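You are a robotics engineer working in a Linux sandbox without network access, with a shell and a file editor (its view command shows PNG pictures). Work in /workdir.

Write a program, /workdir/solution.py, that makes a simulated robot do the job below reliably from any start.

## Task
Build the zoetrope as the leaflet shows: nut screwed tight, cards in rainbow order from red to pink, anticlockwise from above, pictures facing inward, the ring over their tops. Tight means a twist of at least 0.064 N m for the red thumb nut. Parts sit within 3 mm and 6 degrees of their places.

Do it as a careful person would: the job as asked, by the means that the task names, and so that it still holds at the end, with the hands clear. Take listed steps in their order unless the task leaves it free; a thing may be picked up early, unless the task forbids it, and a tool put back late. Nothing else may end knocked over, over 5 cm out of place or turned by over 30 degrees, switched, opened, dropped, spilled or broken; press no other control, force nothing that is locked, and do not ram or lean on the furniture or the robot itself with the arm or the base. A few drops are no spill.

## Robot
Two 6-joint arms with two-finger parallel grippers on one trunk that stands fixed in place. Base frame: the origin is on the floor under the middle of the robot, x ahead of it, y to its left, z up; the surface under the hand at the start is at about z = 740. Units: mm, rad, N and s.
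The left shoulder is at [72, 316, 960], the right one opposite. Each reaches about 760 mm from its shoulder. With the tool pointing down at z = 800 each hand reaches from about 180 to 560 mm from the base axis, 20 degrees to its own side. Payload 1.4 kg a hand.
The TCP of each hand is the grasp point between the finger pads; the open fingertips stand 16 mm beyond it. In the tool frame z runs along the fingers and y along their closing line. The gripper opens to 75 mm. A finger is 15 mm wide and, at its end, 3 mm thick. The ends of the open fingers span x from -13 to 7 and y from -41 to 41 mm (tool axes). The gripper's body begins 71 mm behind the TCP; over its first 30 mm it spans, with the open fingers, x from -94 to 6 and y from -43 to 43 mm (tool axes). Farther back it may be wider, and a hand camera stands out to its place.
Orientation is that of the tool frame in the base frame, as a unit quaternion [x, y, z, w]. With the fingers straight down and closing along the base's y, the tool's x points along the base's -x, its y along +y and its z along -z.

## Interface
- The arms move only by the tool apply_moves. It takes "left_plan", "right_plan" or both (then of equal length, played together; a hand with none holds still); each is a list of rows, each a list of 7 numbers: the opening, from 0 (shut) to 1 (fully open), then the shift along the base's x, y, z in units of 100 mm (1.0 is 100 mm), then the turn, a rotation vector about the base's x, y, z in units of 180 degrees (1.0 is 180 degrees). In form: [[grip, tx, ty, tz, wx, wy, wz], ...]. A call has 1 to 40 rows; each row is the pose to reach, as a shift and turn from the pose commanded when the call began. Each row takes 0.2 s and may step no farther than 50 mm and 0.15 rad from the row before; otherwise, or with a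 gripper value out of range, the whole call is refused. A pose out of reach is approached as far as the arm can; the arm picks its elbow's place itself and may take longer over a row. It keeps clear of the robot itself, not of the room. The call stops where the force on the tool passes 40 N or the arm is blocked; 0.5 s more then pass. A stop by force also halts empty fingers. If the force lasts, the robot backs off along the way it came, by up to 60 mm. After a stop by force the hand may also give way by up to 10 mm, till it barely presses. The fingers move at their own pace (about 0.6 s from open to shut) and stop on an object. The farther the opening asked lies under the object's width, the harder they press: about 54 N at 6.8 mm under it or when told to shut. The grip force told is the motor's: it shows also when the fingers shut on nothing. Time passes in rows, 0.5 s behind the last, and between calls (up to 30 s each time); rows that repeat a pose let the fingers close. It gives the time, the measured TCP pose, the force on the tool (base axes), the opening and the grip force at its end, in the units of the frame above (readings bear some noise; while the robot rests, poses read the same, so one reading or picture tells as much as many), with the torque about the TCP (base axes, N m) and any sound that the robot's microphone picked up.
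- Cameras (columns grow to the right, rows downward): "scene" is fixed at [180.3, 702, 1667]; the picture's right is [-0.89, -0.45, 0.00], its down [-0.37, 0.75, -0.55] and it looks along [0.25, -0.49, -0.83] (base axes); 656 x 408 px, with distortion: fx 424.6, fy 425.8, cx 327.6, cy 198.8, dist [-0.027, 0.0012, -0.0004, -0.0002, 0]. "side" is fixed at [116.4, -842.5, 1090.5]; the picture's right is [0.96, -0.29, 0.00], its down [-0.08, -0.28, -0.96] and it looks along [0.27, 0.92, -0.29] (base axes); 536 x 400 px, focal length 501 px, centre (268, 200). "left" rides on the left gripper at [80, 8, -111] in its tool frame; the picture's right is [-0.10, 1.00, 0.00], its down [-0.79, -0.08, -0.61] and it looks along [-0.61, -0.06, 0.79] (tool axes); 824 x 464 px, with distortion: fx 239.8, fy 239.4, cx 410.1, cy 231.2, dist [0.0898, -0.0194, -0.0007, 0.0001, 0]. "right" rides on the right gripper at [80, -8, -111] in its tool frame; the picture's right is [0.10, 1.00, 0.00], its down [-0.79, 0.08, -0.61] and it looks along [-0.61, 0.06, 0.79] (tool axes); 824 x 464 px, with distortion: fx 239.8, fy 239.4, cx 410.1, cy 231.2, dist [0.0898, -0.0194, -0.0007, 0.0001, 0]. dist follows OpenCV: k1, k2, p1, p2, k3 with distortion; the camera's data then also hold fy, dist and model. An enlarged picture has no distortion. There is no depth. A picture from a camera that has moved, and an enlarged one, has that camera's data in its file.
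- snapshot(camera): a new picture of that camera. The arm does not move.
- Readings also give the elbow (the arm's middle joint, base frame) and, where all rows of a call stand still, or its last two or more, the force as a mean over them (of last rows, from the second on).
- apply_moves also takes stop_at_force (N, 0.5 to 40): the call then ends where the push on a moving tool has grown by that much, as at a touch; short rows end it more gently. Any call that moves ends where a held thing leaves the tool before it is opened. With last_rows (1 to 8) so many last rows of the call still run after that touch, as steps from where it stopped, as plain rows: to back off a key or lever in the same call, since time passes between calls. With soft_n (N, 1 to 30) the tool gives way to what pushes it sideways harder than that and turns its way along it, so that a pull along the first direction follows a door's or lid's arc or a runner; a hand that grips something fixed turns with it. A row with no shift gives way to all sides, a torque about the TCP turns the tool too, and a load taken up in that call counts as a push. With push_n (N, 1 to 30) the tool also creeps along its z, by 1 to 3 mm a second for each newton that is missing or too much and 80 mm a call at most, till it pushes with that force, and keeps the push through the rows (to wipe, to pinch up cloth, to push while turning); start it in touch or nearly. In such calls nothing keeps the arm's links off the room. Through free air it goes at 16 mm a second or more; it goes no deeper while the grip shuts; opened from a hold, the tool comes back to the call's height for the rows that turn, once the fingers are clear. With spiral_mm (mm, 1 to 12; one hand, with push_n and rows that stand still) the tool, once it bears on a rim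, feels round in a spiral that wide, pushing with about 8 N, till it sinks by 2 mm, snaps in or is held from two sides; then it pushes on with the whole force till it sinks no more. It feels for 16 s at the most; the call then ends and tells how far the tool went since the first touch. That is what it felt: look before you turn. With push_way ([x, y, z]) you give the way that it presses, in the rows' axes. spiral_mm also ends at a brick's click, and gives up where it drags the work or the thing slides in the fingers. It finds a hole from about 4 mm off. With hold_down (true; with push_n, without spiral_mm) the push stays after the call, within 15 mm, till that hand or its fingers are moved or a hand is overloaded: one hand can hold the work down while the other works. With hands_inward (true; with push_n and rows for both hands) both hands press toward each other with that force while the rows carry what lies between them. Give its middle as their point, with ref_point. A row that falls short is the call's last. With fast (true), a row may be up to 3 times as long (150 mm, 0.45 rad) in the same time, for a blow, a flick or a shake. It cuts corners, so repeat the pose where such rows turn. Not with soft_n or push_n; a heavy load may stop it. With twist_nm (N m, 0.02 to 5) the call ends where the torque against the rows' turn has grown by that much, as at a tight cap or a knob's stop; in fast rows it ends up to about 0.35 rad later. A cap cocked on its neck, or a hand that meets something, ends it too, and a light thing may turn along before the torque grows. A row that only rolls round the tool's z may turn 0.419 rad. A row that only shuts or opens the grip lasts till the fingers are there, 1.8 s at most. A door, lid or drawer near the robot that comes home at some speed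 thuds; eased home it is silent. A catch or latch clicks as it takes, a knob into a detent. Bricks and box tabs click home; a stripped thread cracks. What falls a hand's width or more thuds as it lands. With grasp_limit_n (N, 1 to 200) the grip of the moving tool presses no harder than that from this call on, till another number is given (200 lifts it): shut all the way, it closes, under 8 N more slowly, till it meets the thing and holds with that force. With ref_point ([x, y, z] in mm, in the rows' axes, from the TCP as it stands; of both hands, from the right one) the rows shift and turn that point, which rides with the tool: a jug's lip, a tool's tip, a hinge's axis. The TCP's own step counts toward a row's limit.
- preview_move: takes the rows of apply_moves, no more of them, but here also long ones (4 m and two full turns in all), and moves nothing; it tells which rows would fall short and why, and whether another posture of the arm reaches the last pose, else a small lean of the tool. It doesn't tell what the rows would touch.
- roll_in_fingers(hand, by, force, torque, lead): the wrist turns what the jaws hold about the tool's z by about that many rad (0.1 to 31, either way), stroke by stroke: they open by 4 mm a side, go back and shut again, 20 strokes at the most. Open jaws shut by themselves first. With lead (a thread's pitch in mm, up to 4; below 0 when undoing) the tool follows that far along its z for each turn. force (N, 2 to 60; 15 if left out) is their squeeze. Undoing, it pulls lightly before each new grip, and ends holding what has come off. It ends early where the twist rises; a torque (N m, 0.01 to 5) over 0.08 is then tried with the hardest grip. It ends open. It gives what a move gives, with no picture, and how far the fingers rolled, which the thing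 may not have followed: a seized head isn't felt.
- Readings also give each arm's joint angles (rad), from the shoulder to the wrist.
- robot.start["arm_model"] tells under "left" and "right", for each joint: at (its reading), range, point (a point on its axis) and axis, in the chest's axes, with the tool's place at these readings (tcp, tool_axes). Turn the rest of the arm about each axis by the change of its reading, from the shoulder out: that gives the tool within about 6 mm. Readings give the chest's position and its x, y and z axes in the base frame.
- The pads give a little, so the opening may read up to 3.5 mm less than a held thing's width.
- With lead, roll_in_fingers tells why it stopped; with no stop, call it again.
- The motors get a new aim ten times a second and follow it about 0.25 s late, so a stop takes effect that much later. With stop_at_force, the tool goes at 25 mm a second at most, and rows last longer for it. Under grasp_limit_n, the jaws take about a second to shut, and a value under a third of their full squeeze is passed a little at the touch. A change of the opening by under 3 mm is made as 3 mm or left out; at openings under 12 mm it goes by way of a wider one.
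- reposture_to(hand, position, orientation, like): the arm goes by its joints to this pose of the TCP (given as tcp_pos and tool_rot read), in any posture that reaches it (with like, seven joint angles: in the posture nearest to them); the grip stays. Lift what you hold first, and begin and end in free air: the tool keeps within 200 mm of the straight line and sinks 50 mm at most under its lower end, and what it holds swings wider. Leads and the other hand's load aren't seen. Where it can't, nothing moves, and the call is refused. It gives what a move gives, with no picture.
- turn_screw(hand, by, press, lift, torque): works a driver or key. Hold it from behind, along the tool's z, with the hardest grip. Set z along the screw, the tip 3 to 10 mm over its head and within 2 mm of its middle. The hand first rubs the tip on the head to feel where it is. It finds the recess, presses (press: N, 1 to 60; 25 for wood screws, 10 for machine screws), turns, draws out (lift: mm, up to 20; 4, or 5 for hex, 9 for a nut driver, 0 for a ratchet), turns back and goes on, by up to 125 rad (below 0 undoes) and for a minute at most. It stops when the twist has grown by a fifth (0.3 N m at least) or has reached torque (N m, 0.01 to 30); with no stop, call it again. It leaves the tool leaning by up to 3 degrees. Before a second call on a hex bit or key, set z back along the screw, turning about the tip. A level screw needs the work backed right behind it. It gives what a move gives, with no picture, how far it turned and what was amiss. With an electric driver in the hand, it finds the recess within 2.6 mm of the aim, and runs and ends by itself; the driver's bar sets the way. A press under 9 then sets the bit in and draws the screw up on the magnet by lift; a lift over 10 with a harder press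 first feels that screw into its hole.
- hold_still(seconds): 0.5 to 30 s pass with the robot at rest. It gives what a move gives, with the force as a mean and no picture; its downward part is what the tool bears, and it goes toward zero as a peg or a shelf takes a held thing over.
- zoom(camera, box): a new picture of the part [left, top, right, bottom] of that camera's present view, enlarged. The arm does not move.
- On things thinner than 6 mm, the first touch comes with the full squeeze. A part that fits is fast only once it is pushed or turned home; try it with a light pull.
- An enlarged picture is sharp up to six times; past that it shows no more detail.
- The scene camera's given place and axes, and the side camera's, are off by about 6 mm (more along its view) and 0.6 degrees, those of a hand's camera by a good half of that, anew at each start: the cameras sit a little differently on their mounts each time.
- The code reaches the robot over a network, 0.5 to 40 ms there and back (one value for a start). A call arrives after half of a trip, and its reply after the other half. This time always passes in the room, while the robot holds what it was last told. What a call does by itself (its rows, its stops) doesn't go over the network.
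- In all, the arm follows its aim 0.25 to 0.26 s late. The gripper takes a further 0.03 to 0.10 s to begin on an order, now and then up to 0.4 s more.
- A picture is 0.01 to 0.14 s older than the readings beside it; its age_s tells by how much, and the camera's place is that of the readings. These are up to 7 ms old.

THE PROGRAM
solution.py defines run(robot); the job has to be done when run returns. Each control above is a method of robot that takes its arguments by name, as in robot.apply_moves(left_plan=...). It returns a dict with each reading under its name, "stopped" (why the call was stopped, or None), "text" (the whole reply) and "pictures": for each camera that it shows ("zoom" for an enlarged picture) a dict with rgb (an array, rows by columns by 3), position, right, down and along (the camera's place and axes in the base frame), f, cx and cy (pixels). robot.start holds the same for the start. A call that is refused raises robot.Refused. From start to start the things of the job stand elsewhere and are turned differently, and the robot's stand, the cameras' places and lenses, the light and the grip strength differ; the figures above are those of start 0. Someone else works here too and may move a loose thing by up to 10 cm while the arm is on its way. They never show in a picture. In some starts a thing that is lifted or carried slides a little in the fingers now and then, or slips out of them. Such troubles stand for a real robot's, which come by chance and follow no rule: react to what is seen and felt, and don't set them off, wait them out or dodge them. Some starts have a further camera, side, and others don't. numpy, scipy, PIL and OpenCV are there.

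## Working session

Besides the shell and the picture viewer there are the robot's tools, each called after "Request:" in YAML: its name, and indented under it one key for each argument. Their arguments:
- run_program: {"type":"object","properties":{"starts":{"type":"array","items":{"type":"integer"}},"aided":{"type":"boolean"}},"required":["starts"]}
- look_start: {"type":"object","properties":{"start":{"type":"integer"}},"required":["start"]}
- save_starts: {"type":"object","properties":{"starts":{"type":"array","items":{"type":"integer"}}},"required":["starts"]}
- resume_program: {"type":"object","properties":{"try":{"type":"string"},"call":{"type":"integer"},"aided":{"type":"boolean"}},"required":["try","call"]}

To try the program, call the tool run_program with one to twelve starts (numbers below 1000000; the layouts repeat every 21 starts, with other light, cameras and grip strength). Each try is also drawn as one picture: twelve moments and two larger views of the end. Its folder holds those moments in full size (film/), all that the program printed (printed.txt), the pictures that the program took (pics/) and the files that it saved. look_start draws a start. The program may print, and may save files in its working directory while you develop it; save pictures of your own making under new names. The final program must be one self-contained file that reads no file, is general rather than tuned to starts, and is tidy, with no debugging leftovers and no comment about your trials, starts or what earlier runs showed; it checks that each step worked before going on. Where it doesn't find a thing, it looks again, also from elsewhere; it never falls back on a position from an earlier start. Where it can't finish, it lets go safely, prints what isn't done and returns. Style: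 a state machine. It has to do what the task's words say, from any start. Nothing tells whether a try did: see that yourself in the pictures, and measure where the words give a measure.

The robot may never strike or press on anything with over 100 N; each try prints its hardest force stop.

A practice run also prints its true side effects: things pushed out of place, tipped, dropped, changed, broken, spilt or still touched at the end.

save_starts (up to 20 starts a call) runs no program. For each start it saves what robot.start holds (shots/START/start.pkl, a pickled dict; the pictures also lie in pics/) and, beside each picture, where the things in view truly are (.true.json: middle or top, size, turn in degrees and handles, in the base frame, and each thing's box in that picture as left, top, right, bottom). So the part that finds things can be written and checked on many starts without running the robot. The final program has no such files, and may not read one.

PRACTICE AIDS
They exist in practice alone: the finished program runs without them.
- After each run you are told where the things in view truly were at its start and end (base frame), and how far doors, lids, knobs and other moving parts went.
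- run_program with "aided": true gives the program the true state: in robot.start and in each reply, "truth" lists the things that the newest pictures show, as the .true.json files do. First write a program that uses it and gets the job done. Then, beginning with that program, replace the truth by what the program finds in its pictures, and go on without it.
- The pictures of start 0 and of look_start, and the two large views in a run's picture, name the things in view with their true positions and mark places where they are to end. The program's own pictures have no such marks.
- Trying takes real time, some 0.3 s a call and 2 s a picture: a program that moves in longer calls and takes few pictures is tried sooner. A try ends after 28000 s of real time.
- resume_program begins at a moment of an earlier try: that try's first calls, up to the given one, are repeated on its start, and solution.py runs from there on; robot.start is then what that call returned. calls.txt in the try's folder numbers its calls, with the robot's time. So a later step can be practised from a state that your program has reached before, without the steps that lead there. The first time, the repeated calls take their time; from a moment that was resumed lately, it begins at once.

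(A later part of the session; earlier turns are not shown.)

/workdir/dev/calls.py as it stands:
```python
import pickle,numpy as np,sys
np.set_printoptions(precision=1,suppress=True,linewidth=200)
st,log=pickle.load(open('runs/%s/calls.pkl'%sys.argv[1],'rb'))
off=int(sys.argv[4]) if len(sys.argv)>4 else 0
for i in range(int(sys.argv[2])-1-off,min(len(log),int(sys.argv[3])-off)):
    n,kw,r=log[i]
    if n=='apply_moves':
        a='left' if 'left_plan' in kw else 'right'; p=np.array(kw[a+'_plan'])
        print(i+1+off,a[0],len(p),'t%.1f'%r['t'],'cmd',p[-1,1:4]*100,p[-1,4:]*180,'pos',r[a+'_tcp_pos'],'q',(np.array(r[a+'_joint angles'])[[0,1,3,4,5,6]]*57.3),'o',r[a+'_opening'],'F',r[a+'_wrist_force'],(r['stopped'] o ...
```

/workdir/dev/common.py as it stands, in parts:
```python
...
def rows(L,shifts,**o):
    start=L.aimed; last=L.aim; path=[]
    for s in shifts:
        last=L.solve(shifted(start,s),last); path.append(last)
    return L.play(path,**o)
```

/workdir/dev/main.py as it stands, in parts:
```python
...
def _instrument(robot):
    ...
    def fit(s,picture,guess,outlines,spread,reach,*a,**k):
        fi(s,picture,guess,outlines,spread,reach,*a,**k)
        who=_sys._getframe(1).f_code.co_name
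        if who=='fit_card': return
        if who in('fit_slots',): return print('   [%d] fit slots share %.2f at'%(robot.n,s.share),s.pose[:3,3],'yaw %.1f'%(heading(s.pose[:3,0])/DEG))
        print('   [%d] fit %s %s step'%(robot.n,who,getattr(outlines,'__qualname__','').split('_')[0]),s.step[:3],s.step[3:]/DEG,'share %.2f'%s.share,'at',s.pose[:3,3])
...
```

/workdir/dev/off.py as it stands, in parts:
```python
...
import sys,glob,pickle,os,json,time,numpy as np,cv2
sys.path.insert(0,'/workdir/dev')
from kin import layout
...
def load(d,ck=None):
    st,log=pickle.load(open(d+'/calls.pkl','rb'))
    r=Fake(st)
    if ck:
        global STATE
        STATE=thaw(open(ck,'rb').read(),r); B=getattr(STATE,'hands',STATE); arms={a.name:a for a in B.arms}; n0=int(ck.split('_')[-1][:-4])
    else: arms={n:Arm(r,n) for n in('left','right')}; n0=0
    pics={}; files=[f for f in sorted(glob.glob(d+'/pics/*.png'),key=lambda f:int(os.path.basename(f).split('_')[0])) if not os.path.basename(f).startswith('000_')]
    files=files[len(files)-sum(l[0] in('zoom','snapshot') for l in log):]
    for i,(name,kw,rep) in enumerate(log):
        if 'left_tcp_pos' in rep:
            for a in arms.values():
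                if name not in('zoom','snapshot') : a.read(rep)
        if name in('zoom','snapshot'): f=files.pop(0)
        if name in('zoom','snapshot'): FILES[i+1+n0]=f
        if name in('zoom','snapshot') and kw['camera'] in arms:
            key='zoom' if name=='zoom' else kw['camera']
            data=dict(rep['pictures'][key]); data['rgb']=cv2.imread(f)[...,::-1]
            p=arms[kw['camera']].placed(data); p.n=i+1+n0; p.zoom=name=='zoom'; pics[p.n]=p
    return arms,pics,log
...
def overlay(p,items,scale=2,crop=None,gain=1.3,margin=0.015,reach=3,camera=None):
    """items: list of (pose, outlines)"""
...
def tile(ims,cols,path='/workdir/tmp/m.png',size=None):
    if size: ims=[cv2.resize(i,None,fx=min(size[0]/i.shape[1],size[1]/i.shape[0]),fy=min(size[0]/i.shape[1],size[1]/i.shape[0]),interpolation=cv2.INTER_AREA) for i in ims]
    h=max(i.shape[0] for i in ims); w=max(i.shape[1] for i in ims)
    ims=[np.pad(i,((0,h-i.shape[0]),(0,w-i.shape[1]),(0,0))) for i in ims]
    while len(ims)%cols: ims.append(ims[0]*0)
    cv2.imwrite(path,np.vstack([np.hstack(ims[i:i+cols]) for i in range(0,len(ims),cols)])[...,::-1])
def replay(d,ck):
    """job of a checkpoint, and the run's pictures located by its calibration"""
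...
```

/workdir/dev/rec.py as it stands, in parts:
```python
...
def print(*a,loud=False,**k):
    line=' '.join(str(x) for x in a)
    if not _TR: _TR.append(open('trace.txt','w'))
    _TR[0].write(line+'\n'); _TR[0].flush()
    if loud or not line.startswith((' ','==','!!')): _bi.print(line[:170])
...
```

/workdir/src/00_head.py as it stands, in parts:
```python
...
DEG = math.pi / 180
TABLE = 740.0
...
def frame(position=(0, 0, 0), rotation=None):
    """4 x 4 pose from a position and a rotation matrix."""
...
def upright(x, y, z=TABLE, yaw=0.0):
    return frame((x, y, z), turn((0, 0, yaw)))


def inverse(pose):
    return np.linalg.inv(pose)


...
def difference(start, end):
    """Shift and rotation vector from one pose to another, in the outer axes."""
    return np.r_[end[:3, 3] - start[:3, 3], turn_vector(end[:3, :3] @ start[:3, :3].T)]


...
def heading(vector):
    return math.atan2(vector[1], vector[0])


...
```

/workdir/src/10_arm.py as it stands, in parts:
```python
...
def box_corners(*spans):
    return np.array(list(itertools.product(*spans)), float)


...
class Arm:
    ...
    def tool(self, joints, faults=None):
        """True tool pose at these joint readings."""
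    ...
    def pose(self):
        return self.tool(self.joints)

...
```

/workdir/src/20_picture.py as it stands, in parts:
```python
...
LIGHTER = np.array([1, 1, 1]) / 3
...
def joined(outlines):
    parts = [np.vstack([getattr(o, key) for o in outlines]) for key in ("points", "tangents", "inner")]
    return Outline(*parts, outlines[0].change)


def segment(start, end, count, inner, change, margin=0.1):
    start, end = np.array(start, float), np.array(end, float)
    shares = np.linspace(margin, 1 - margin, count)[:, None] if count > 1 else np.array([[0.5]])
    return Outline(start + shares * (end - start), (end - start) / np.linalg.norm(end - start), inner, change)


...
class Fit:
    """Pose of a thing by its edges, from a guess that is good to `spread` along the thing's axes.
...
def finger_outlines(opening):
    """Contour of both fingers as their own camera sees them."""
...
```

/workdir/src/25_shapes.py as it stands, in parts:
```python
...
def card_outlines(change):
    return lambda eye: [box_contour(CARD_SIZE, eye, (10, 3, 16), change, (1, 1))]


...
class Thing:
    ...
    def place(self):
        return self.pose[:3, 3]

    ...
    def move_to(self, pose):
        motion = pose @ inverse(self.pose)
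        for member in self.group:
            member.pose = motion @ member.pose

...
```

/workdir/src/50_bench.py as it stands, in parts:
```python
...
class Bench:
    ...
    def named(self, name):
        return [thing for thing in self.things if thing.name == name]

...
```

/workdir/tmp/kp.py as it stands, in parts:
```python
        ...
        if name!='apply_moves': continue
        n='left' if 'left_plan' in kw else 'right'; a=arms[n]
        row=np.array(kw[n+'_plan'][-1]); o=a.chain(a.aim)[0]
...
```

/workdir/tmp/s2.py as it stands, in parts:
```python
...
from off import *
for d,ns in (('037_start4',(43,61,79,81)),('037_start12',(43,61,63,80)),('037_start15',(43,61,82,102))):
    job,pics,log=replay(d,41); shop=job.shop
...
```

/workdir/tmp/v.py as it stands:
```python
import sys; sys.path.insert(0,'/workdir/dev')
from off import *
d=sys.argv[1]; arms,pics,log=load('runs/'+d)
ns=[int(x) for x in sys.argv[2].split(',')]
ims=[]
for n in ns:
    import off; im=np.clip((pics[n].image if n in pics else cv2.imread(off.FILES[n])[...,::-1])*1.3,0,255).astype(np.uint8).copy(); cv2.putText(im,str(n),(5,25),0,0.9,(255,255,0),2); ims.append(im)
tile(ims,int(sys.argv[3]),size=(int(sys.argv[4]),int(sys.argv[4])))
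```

```bash
cd /workdir && cat > tmp/s1.py <<'EOF'
import sys; sys.path.insert(0,'/workdir/dev')
from off import *
ims=[]
job,pics,log=replay('037_start4',41); shop=job.shop
rack=shop.named('rack')[1]; rack.move_to(upright(598.46,322.68,TABLE,heading(rack.pose[:3,0])))
for n in (43,61,77,79,81,76):
    p=pics[n]; p.screens=[]
    ims.append(overlay(p,[(c.pose,card_outlines(LIGHTER)) for c in rack.group[1:]]+[(rack.pose,rack_outlines),(p.tool,finger_outlines(p.opening))],1,reach=0,margin=None))
tile(ims,2)
EOF
python3 tmp/s1.py; ls runs/037_start4 runs/037_start4/film; cat runs/037_start4/printed.txt | tail -30
```

```text
runs/037_start4:
calls.pkl
calls.txt
ck_0041.pkl
film
film.png
pics
printed.txt
solution.py
trace.txt

runs/037_start4/film:
00_0s.png
01_13s.png
02_27s.png
03_40s.png
04_52s.png
05_75s.png
06_84s.png
07_101s.png
08_110s.png
09_127s.png
10_139s.png
11_152s.png
rack moved [-5.3  -0.39 -0.37] -0.3778462160105981
rack moved [-7.13  3.09 -0.57] -0.31052304137900527
trouble the purple card is not where it was
rack moved [-9.63  3.07 -0.72] -0.31685924218581946
```

View /workdir/tmp/m.png

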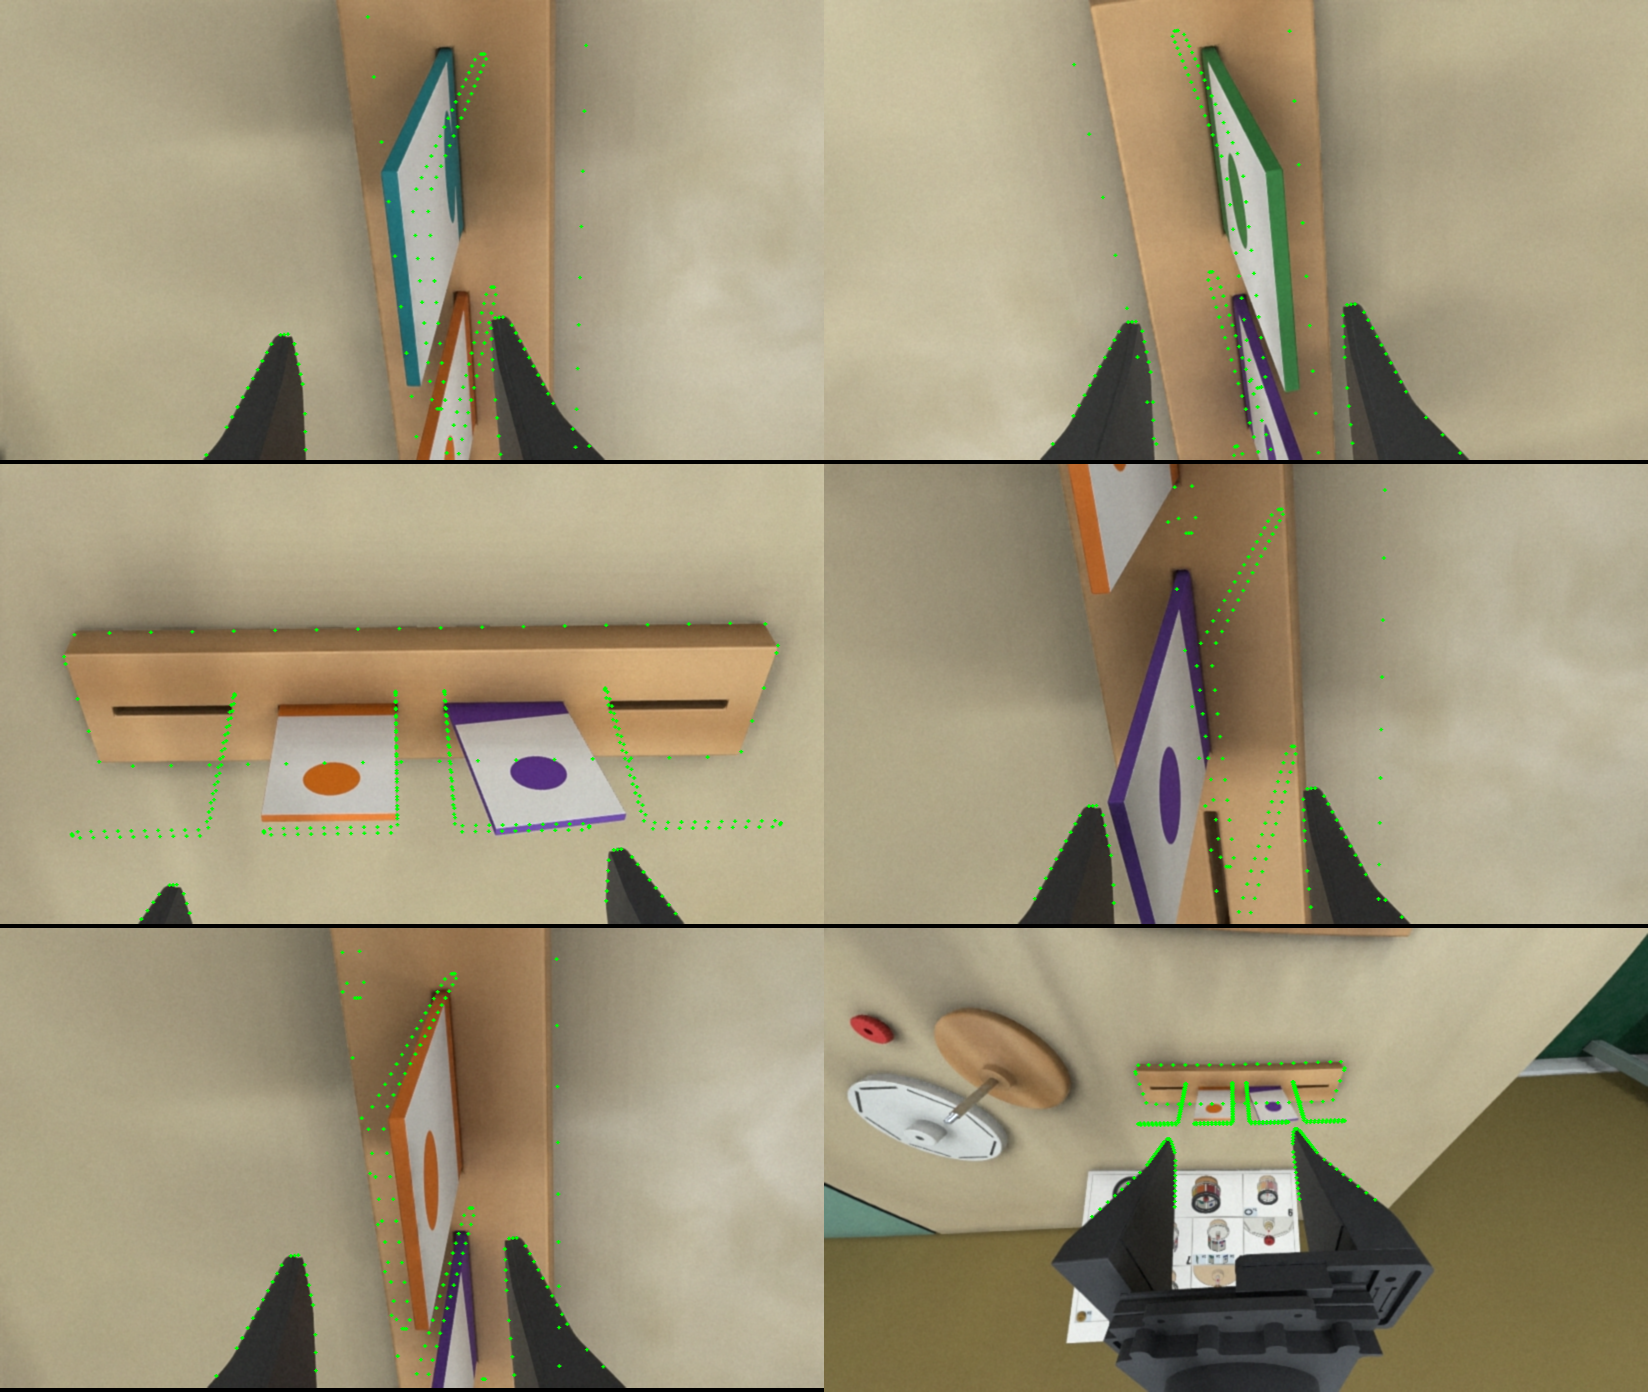

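```bash
cd /workdir && python3 - <<'EOF'
import cv2,numpy as np,sys
sys.path.insert(0,'dev')
from off import *
job,pics,log=replay('037_start4',41)
print(sorted(pics))
a=cv2.imread('runs/037_start4/film/09_127s.png')[...,::-1]; print(a.shape)
ims=[a]+[np.clip(pics[n].image*1.3,0,255).astype(np.uint8) for n in (41,59,79)]
tile(ims,2,size=(824,620))
EOF
```

```text
[3, 4, 6, 8, 10, 12, 14, 16, 18, 20, 23, 24, 26, 28, 30, 32, 34, 36, 39, 41, 43, 51, 53, 54, 58, 59, 61, 69, 71, 72, 76, 77, 79, 81, 91, 93, 94, 98, 99]
(400, 640, 3)
```

View /workdir/tmp/m.png

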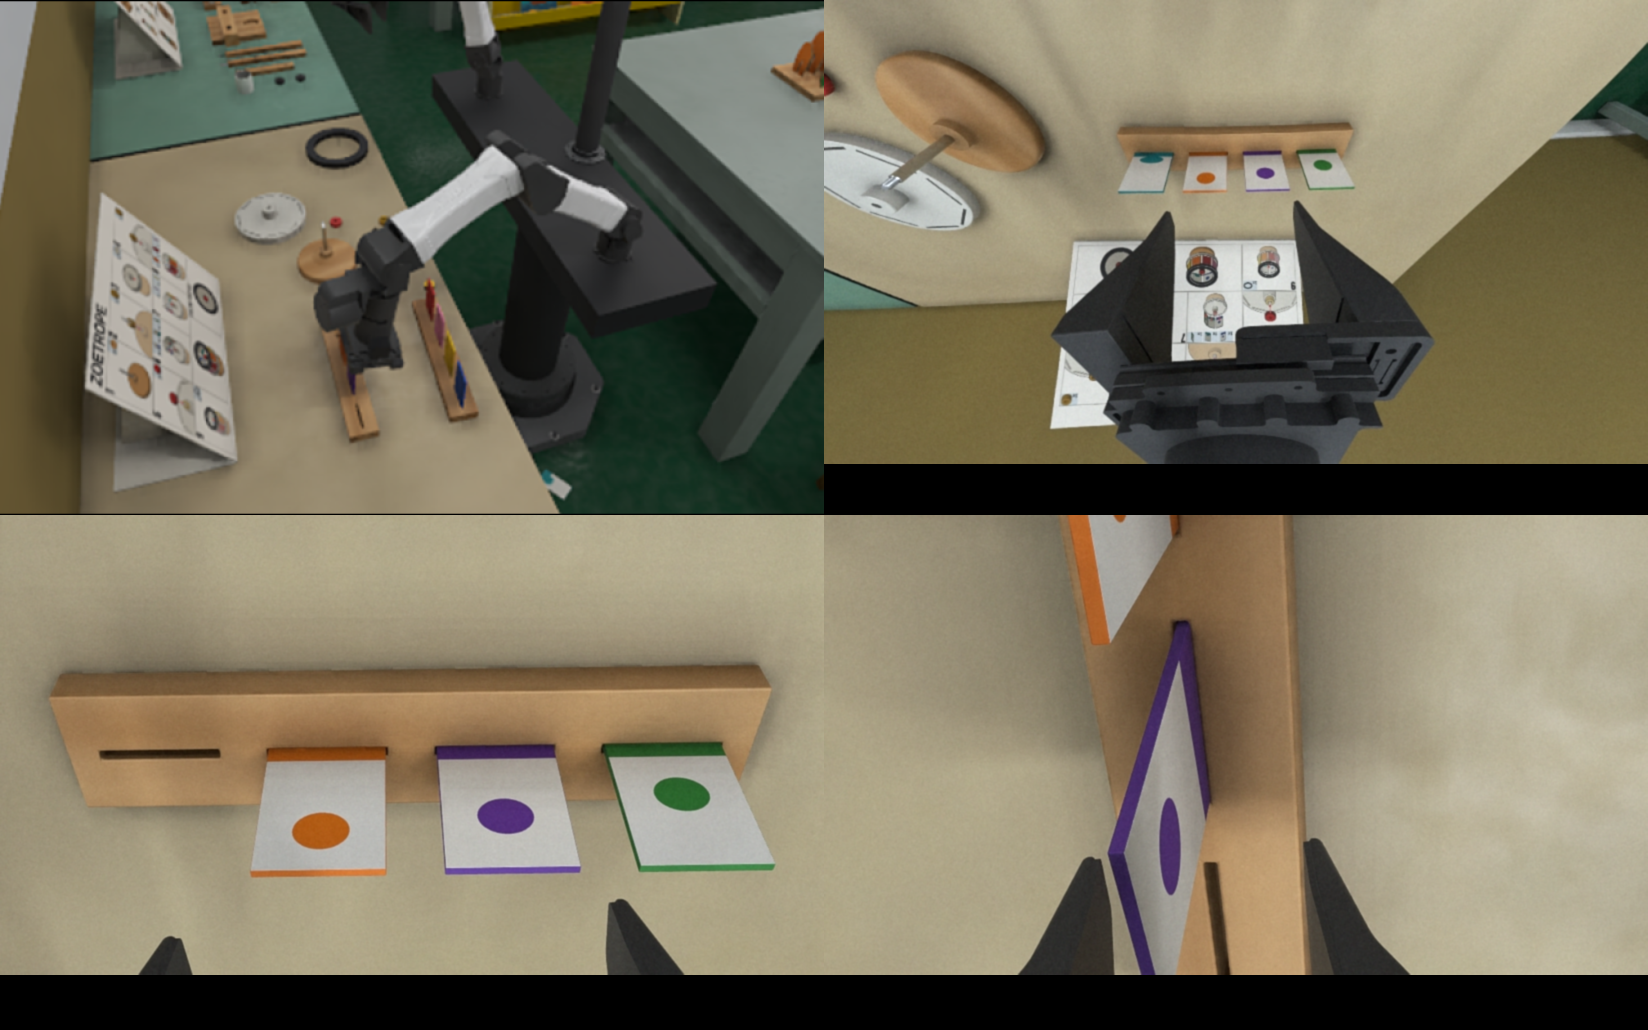

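```bash
cd /workdir && python3 tmp/v.py 037_start4 69,71,72,91 2 824; python3 dev/calls.py 037_start4 59 74
```

```text
60 l 19 t101.1 cmd [  74.4  106.3 -102.8] [ 13.   -2.2 -94.1] pos [582.2, 432.9, 852.2] q [-10.9  60.2  43.3  69.4  86.1 -98.4] o 33.6 F [-10.2, -2.4, -1.0] 
62 l 1 t102.5 cmd [5.2 1.5 2.4] [ 0.2 -0.4 -0.1] pos [589.0, 433.9, 856.7] q [-10.7  62.   38.9  71.3  86.5 -98.7] o 25.6 F [-3.4, -1.0, -1.3] 
63 l 7 t104.4 cmd [  4.8   0.2 -38. ] [-0.3  0.1  0.2] pos [593.2, 435.2, 819.6] q [-10.9  64.6  42.3  65.5  86.1 -98.8] o 25.6 F [-1.1, -0.1, 0.5] 
64 l 1 t105.2 cmd [ 0.5 -1.1 -0.9] [-0.   0.1  0.2] pos [593.5, 433.8, 818.7] q [-10.7  64.8  42.1  65.4  86.2 -98.2] o 25.6 F [-2.1, -0.2, 0.4] 
65 l 5 t106.7 cmd [-15.    0.1   0.3] [-0.   0.1 -0. ] pos [578.9, 432.9, 816.3] q [-10.9  59.4  53.1  60.   86.2 -98.3] o 25.6 F [4.6, 0.7, -0.2] 
66 l 1 t109.2 cmd [0. 0. 0.] [0. 0. 0.] pos [580.6, 433.9, 819.9] q [-11.   59.2  52.6  60.2  86.2 -98.4] o 2.5 F [-3.3, -1.8, 0.4] 
67 l 1 t110.5 cmd [0. 0. 0.] [0. 0. 0.] pos [580.6, 434.0, 819.8] q [-11.   59.4  52.3  60.5  86.2 -98.4] o 2.1 F [-3.1, -1.2, 2.2] 
70 l 9 t112.9 cmd [-6.5  0.2 23.6] [-0.   0.2 -0.2] pos [571.5, 433.5, 839.6] q [-11.1  56.7  52.8  63.5  86.  -98.4] o 2.1 F [4.6, 0.9, -1.2] 
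73 l 21 t118.0 cmd [-245.5 -344.5  119.8] [ 0.5 11.8 53. ] pos [326.4, 88.7, 960.9] q [37.1 28.  74.5 80.5 87.8  1.9] o 2.1 F [-4.2, 3.0, -1.8] 
74 l 1 t118.9 cmd [0. 0. 0.] [0. 0. 0.] pos [326.2, 88.5, 960.9] q [37.1 28.  74.5 80.4 87.7  1.9] o 30.0 F [-0.1, -0.9, 0.3] 
```

View /workdir/tmp/m.png

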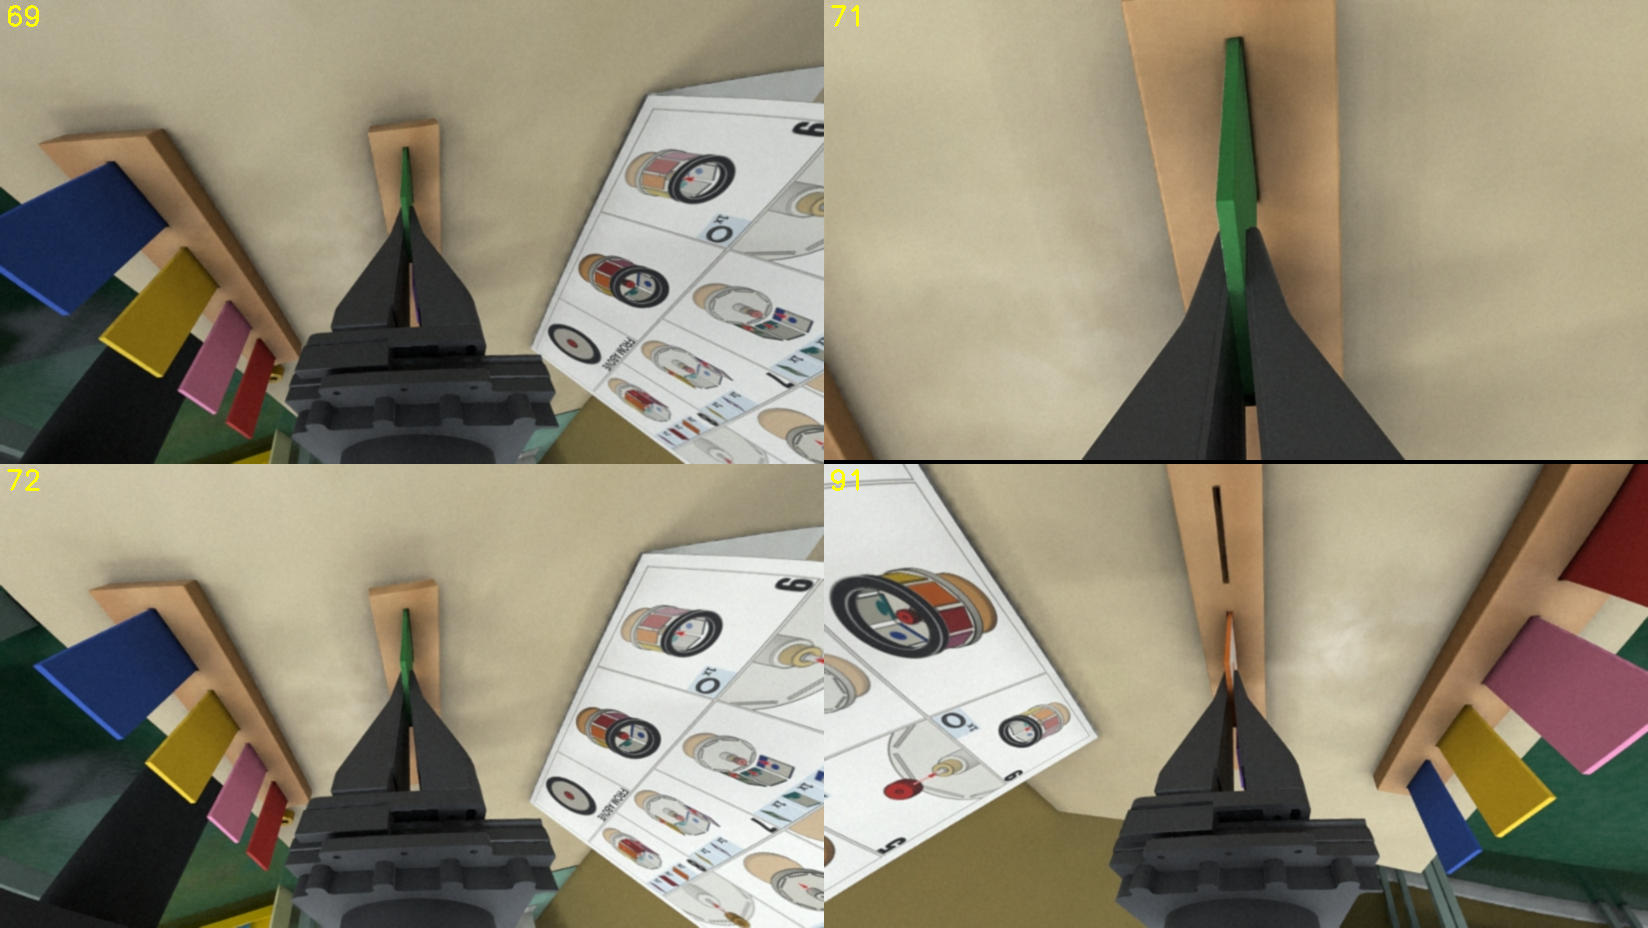

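```bash
cd /workdir && cat > tmp/s3.py <<'EOF'
import sys; sys.path.insert(0,'/workdir/dev')
from off import *
ims=[]
for d in ('037_start4','037_start12','037_start15'):
    job,pics,log=replay(d,41); shop=job.shop
    rack=max(shop.named('rack'),key=lambda r:r.place[0])
    print(d,rack.place,heading(rack.pose[:3,0])/DEG)
    for n,p in pics.items():
        if n<41 or p.arm.name!='left': continue
        p.screens=[]
        best=None
        for dy in (-16,-8,0,8,16):
            f=Fit(p,rack.pose@frame((0,dy,0)),rack_outlines,(10,10,0.5,1e-3,1e-3,0.03),8)
            if best is None or f.share>best.share: best=f
        st=difference(np.eye(4),inverse(rack.pose)@best.pose)
        print(n,'zoom' if p.zoom else 'snap','share %.2f'%best.share,st[:3],'%.1f'%(st[5]/DEG),'q',p.joints/DEG,'tilt %.0f'%(math.acos(-p.tool[2,2])/DEG))
        if d=='037_start15' and n>62: break
EOF
python3 tmp/s3.py
```

```text
037_start4 [605.59 319.59 740.  ] 87.2278146893619
41 snap share 0.50 [ 1.64  6.55 -0.08] -0.1 q [-4.28 51.96 40.37 78.52 88.43  2.9 ] tilt 12
43 zoom share 1.00 [ 0.16  0.02 -1.06] 0.1 q [ 1.54 57.84 46.56 67.57 88.49 93.57] tilt 11
51 snap share 1.00 [-1.33  3.67  0.12] -0.1 q [ 1.86 57.05 56.92 59.15 88.61 93.76] tilt 10
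53 zoom share 1.00 [ 0.03  3.49 -0.86] -0.4 q [ 1.74 53.98 58.04 59.86 88.52 94.24] tilt 11
54 snap share 1.00 [-1.41  3.61 -0.24] -0.4 q [ 1.74 53.98 58.04 59.86 88.52 94.24] tilt 11
58 snap share 0.80 [-0.31  4.77 -0.02] -0.5 q [-4.25 46.22 44.11 80.92 88.48  2.87] tilt 12
59 zoom share 0.61 [-0.63  5.32 -0.21] -0.4 q [-4.24 46.26 44.12 80.91 88.47  2.89] tilt 12
61 zoom share 1.00 [-0.07  1.83  0.19] -0.2 q [-10.93  60.27  43.24  69.33  85.97 -98.5 ] tilt 11
69 snap share 0.68 [ 0.67 -0.4   0.02] -0.1 q [-11.05  59.33  52.48  60.33  86.05 -98.49] tilt 11
71 zoom share 0.57 [ 0.    5.02 -0.01] 0.1 q [-11.2   56.61  52.88  63.43  85.9  -98.39] tilt 11
72 snap share 0.65 [-3.57  4.86  0.01] -0.0 q [-11.2   56.61  52.88  63.43  85.9  -98.38] tilt 11
76 snap share 0.89 [ 2.7   7.05 -0.31] -0.3 q [-4.32 44.22 47.46 79.74 88.34  2.95] tilt 12
77 zoom share 0.64 [ 2.75  7.35 -0.33] -0.3 q [-4.31 44.24 47.46 79.76 88.39  2.98] tilt 12
79 zoom share 0.44 [  0.02 -16.81   0.17] -0.1 q [-13.4   61.43  40.1   69.9   85.88  78.69] tilt 12
81 zoom share 1.00 [-0.02  5.97 -0.95] -0.1 q [-6.27 56.41 49.98 66.09 86.77 85.61] tilt 11
91 snap share 1.00 [0.09 5.96 0.51] -0.0 q [-6.35 56.01 58.74 57.65 87.06 85.94] tilt 11
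93 zoom share 1.00 [-0.06  8.22 -0.85] -0.2 q [-6.43 53.92 57.88 60.87 87.08 85.88] tilt 11
94 snap share 1.00 [ 0.02  8.2  -0.38] 0.1 q [-6.46 53.93 57.85 60.9  87.08 85.85] tilt 11
98 snap share 0.93 [ 2.98  9.79 -0.33] -0.4 q [-4.64 43.1  49.62 78.52 88.54  3.  ] tilt 12
99 zoom share 0.64 [ 2.63  9.86 -0.38] -0.3 q [-4.64 43.08 49.62 78.51 88.55  3.01] tilt 12
037_start12 [584.41 354.74 740.  ] 80.86623393368308
41 snap share 0.70 [-0.46  0.24  0.06] 0.0 q [-7.2  42.58 57.25 71.39 88.75 -1.62] tilt 12
43 zoom share 1.00 [-0.2   0.41 -0.55] 0.1 q [-1.68 53.83 53.56 69.39 87.69 78.7 ] tilt 6
51 snap share 0.83 [0.17 1.92 0.15] 0.9 q [-1.55 54.74 61.03 61.5  87.73 78.88] tilt 6
53 zoom share 0.58 [ 0.    2.24 -0.  ] -0.2 q [-1.67 52.56 59.33 65.23 87.92 79.01] tilt 6
54 snap share 0.56 [ 6.77 -2.66  0.01] 0.2 q [-1.66 52.57 59.36 65.22 87.92 79.02] tilt 6
58 snap share 0.77 [-7.4  -2.11  0.1 ] 0.5 q [-7.19 37.38 59.49 74.31 88.65 -1.57] tilt 12
59 zoom share 0.64 [-6.9  -1.33  0.18] 0.6 q [-7.25 37.35 59.66 74.21 88.67 -1.6 ] tilt 12
61 zoom share 0.56 [  6.84 -10.91   0.01] 0.7 q [-17.82  59.9   41.92  65.65  94.93  63.39] tilt 17
63 zoom share 1.00 [ 0.05 -0.97 -0.5 ] 0.5 q [  -5.84   57.88   46.12   72.93   87.75 -104.38] tilt 6
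70 snap share 0.95 [-0.05 -0.85  0.54] 0.8 q [  -5.85   57.84   54.93   64.38   87.8  -104.73] tilt 6
72 zoom share 1.00 [ 0.01  0.8  -0.22] 0.8 q [  -6.02   56.52   51.74   69.19   87.5  -104.75] tilt 6
73 snap share 0.95 [-0.05  0.29  0.48] 1.0 q [  -6.02   56.51   51.75   69.18   87.53 -104.75] tilt 6
77 snap share 0.86 [-7.14 -0.54  0.01] 0.5 q [-6.44 37.27 59.43 74.45 88.75 -1.71] tilt 12
78 zoom share 0.59 [-7.34  0.2   0.01] 0.5 q [-6.47 37.25 59.54 74.38 88.75 -1.69] tilt 12
80 zoom share 1.00 [-0.   -0.26 -0.16] 0.7 q [-8.09 59.17 43.24 74.39 87.33 72.85] tilt 6
89 snap share 0.75 [ 0.   -0.11  0.26] 1.5 q [-8.33 59.3  51.84 66.1  87.08 73.14] tilt 6
91 zoom share 1.00 [-0.01  0.05 -0.23] 1.0 q [-8.41 57.59 49.75 69.83 87.11 73.13] tilt 6
92 snap share 0.70 [-0.    0.64  0.3 ] 1.7 q [-8.41 57.6  49.75 69.83 87.12 73.13] tilt 6
96 snap share 0.93 [-6.58 -0.27  0.09] 0.7 q [-6.43 36.66 60.19 74.28 88.82 -1.57] tilt 12
97 zoom share 0.64 [-7.38  0.24 -0.04] 0.7 q [-6.35 36.61 60.21 74.22 88.83 -1.54] tilt 12
037_start15 [534.64 464.58 740.  ] 80.08480799694048
41 snap share 0.69 [ 1.52 -0.44 -0.17] 0.0 q [-18.09  34.55  70.02  63.68  90.79   0.41] tilt 12
43 zoom share 1.00 [ 2.1   0.23 -0.67] 0.0 q [-12.17  50.47  59.03  70.96  90.81  67.15] tilt 0
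51 snap share 1.00 [1.97 0.68 0.16] 0.4 q [-12.32  52.6   64.06  64.02  90.78  66.98] tilt 0
53 zoom share 1.00 [ 0.   -0.28 -0.14] -0.0 q [-12.25  50.88  61.4   68.05  90.74  67.38] tilt 0
54 snap share 1.00 [1.51 0.18 0.28] 0.3 q [-12.26  50.83  61.4   68.08  90.75  67.36] tilt 0
58 snap share 0.77 [ 0.13 -0.86 -0.23] -0.2 q [-17.86  29.32  71.31  67.77  90.86   0.49] tilt 12
59 zoom share 0.60 [ 0.85 -0.18 -0.26] -0.1 q [-17.95  29.32  71.18  67.85  90.86   0.48] tilt 12
61 zoom share 0.87 [ 3.33  2.38 -0.4 ] -0.0 q [-29.6   60.61  40.32  63.53  92.89  50.11] tilt 16
71 snap share 0.80 [2.36 6.52 0.42] -0.0 q [-31.21  59.21  50.41  54.89  92.44  48.72] tilt 16
```

```bash
cd /workdir && cat > tmp/s4.py <<'EOF'
import sys; sys.path.insert(0,'/workdir/dev')
from off import *
ims=[]
for d,n,off_ in (('037_start4',79,(2.7,6.5)),('037_start12',61,(0,0)),('037_start12',63,(0,0)),('037_start12',59,(0,0))):
    job,pics,log=replay(d,41); shop=job.shop
    rack=max(shop.named('rack'),key=lambda r:r.place[0]); p=pics[n]; p.screens=[]
    rack.move_to(rack.pose@frame((*off_,0)))
    print(n,p.focal,p.centre, log[n-1][1], log[n-1][2]['pictures']['zoom'].keys())
    def allbox(eye):
        c=box_corners((-135,135),(-25,25),(0,18))
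        return [joined([segment(a,b,30 if a[0]!=b[0] else 6,(0,0,9),LIGHTER,0.0) for a in c for b in c if (a!=b).sum()==1 and (a<=b).all()])]
    ims.append(overlay(p,[(c.pose,card_outlines(LIGHTER)) for c in rack.group[1:]]+[(rack.pose,allbox)],1,reach=0,margin=None))
tile(ims,2)
EOF
python3 tmp/s4.py; grep -n "rack" runs/037_start12/printed.txt | head; ls runs/037_start12/pics | sed -n 1,12p
```

```text
79 [869.9 869.9] [387.8 423.6] {'camera': 'left', 'box': [302, 112, 532, 241]} dict_keys(['position', 'right', 'down', 'along', 'f', 'cx', 'cy', 'age_s'])
61 [769.2 769.2] [410.2 437.3] {'camera': 'left', 'box': [280, 91, 541, 238]} dict_keys(['position', 'right', 'down', 'along', 'f', 'cx', 'cy', 'age_s'])
63 [897.1 897.1] [434.8 426.3] {'camera': 'left', 'box': [292, 115, 515, 240]} dict_keys(['position', 'right', 'down', 'along', 'f', 'cx', 'cy', 'age_s'])
59 [850.7 850.7] [423.5 514.5] {'camera': 'left', 'box': [288, 82, 525, 215]} dict_keys(['position', 'right', 'down', 'along', 'f', 'cx', 'cy', 'age_s'])
1:rack moved [ 0.13 -6.99  0.33] 0.6071163077161769
3:rack moved [-1.34 -7.3  -0.11] 0.5628357415727301
4:rack moved [-1.38 -7.41 -0.24] 0.7809764028808249
000_left.json
000_left.png
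000_right.json
000_right.png
000_scene.json
000_scene.png
000_side.json
000_side.png
004_left.json
004_left.png
005_zoom.json
005_zoom.png
```

View /workdir/tmp/m.png

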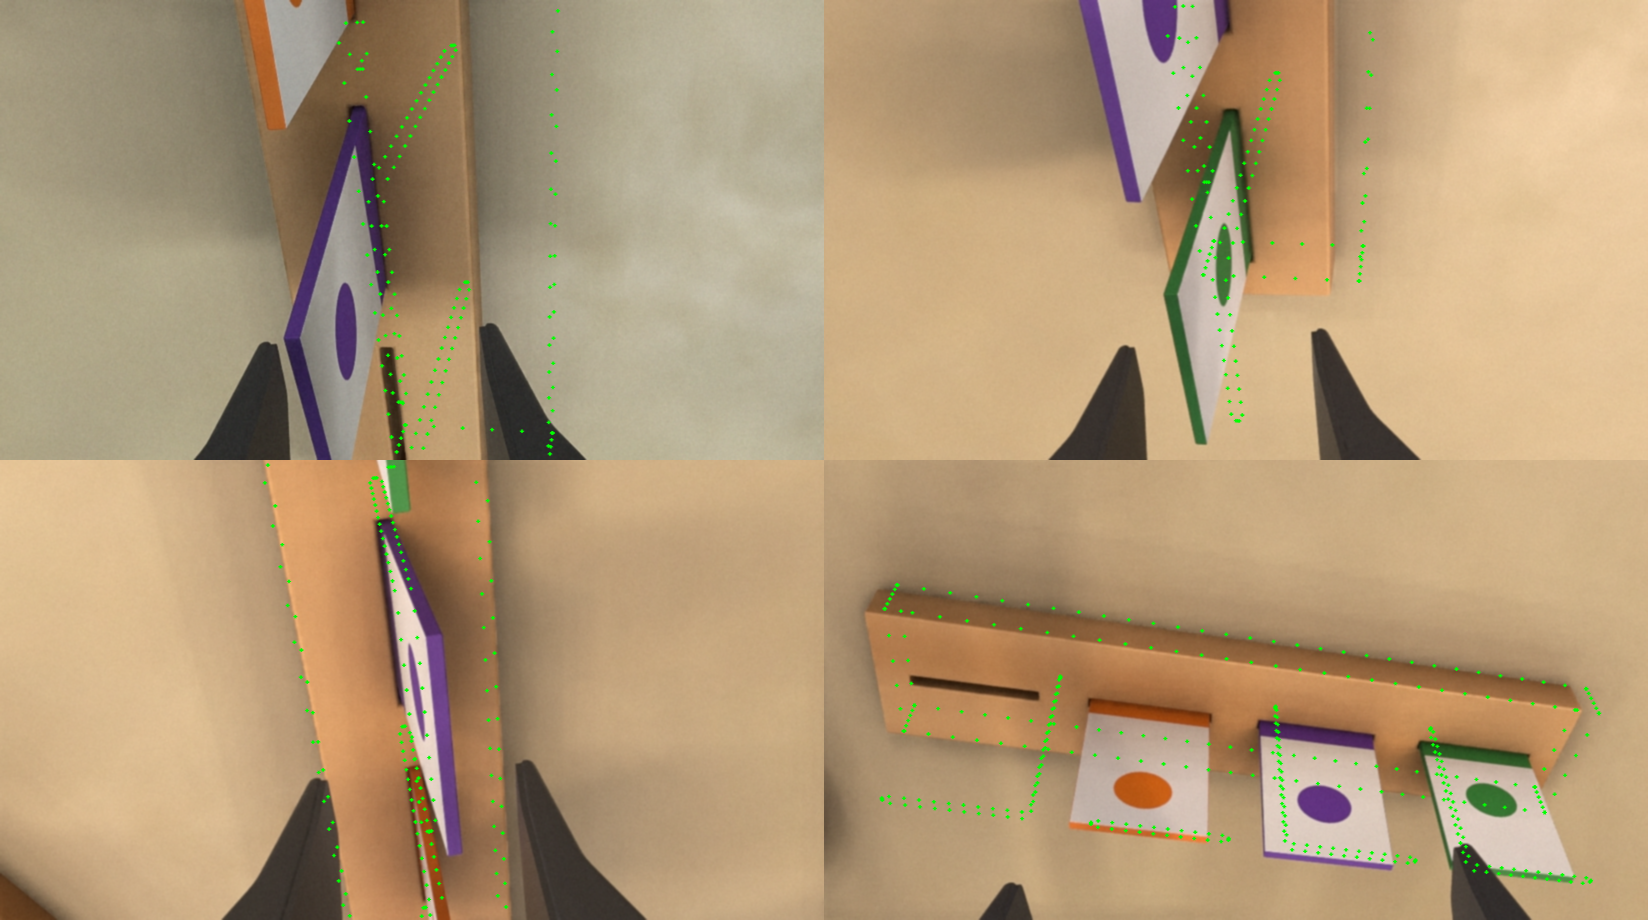

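```bash
cd /workdir && cat > tmp/s5.py <<'EOF'
import sys; sys.path.insert(0,'/workdir/dev')
from off import *
for d,ns in (('037_start4',(43,61,79,81)),('037_start12',(43,61,63,80)),('037_start15',(43,61,82,102))):
    st,log=pickle.load(open('runs/'+d+'/calls.pkl','rb'))
    for n in ns:
        mv=log[n-2]; z=log[n-1]; rows=np.array(mv[1]['left_plan'])
        print(d,n,'t',mv[2]['t'],z[2].get('t'),'age',z[2]['pictures']['zoom']['age_s'],'rows',len(rows),'pos',mv[2]['left_tcp_pos'],z[2].get('left_tcp_pos'))
        print('    last rows',(np.diff(rows[-5:,1:4],axis=0)*100).round(0).tolist())
        if n in(79,61): print(mv[2]['text'][:60].replace('\n',' / '),'|||',z[2]['text'][:300].replace('\n',' / '))
EOF
python3 tmp/s5.py; sed -n 76,82p runs/037_start4/calls.txt | cut -c1-150
```

```text
037_start4 43 t 74.7 None age 0.021 rows 17 pos [590.9, 236.9, 861.8] None
    last rows [[4.0, -3.0, -2.0], [4.0, -3.0, -2.0], [0.0, -0.0, -13.0], [-1.0, -0.0, -13.0]]
037_start4 61 t 101.1 None age 0.016 rows 19 pos [582.2, 432.9, 852.2] None
    last rows [[4.0, 3.0, -3.0], [4.0, 3.0, -3.0], [0.0, -0.0, -13.0], [-1.0, -0.0, -13.0]]
t: 101.1 / left_tcp_pos: [582.2, 432.9, 852.2] / left_tool_rot:  ||| 3.68 times; it has an f, cx and cy of its own
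037_start4 79 t 126.6 None age 0.018 rows 17 pos [589.4, 369.4, 861.6] None
    last rows [[4.0, 4.0, -4.0], [4.0, 4.0, -4.0], [0.0, -0.0, -13.0], [-2.0, -0.0, -14.0]]
t: 126.6 / left_tcp_pos: [589.4, 369.4, 861.6] / left_tool_rot:  ||| 3.63 times; it has an f, cx and cy of its own
037_start4 81 t 129.7 None age 0.031 rows 8 pos [582.6, 303.7, 858.6] None
    last rows [[-2.0, -19.0, -0.0], [-2.0, -13.0, -0.0], [-0.0, -0.0, -12.0], [-1.0, -0.0, -12.0]]
037_start12 43 t 74.5 None age 0.028 rows 16 pos [550.6, 264.6, 861.5] None
    last rows [[3.0, -4.0, -3.0], [3.0, -3.0, -2.0], [0.0, 0.0, -12.0], [-0.0, 0.0, -12.0]]
037_start12 61 t 98.6 None age 0.031 rows 16 pos [575.8, 439.8, 859.3] None
    last rows [[5.0, 7.0, -4.0], [4.0, 6.0, -4.0], [0.0, 0.0, -13.0], [-1.0, -0.0, -13.0]]
t: 98.6 / left_tcp_pos: [575.8, 439.8, 859.3] / left_tool_rot: [ ||| 3.21 times; it has an f, cx and cy of its own
037_start12 63 t 107.2 None age 0.053 rows 35 pos [573.0, 388.2, 858.8] None
    last rows [[2.0, -3.0, -0.0], [2.0, -3.0, -0.0], [0.0, 0.0, -12.0], [-1.0, 0.0, -13.0]]
037_start12 80 t 129.8 None age 0.032 rows 16 pos [560.9, 321.0, 862.9] None
    last rows [[5.0, -0.0, -5.0], [4.0, 0.0, -4.0], [0.0, 0.0, -12.0], [-0.0, 0.0, -12.0]]
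037_start15 43 t 73.3 None age 0.029 rows 14 pos [513.9, 358.6, 862.0] None
    last rows [[3.0, -4.0, -4.0], [3.0, -3.0, -3.0], [0.0, 0.0, -10.0], [-0.0, -0.0, -9.0]]
037_start15 61 t 97.5 None age 0.025 rows 14 pos [542.5, 544.5, 861.5] None
    last rows [[4.0, 9.0, -6.0], [3.0, 8.0, -5.0], [0.0, 0.0, -13.0], [-1.0, -0.0, -14.0]]
t: 97.5 / left_tcp_pos: [542.5, 544.5, 861.5] / left_tool_rot: [ ||| 3.24 times; it has an f, cx and cy of its own
037_start15 82 t 123.4 None age 0.021 rows 11 pos [549.3, 419.4, 859.5] None
    last rows [[8.0, -1.0, -8.0], [6.0, -1.0, -7.0], [1.0, 0.0, -13.0], [-1.0, -0.0, -14.0]]
037_start15 102 t 149.1 None age 0.046 rows 13 pos [523.6, 358.2, 860.2] None
    last rows [[5.0, -0.0, -7.0], [4.0, -0.0, -7.0], [0.0, 0.0, -10.0], [-0.0, -0.0, -10.0]]
76 122.0 s snapshot
77 122.3 s zoom
78 126.6 s apply_moves
79 126.6 s zoom
80 129.7 s apply_moves
81 129.7 s zoom
82 131.0 s apply_moves
```

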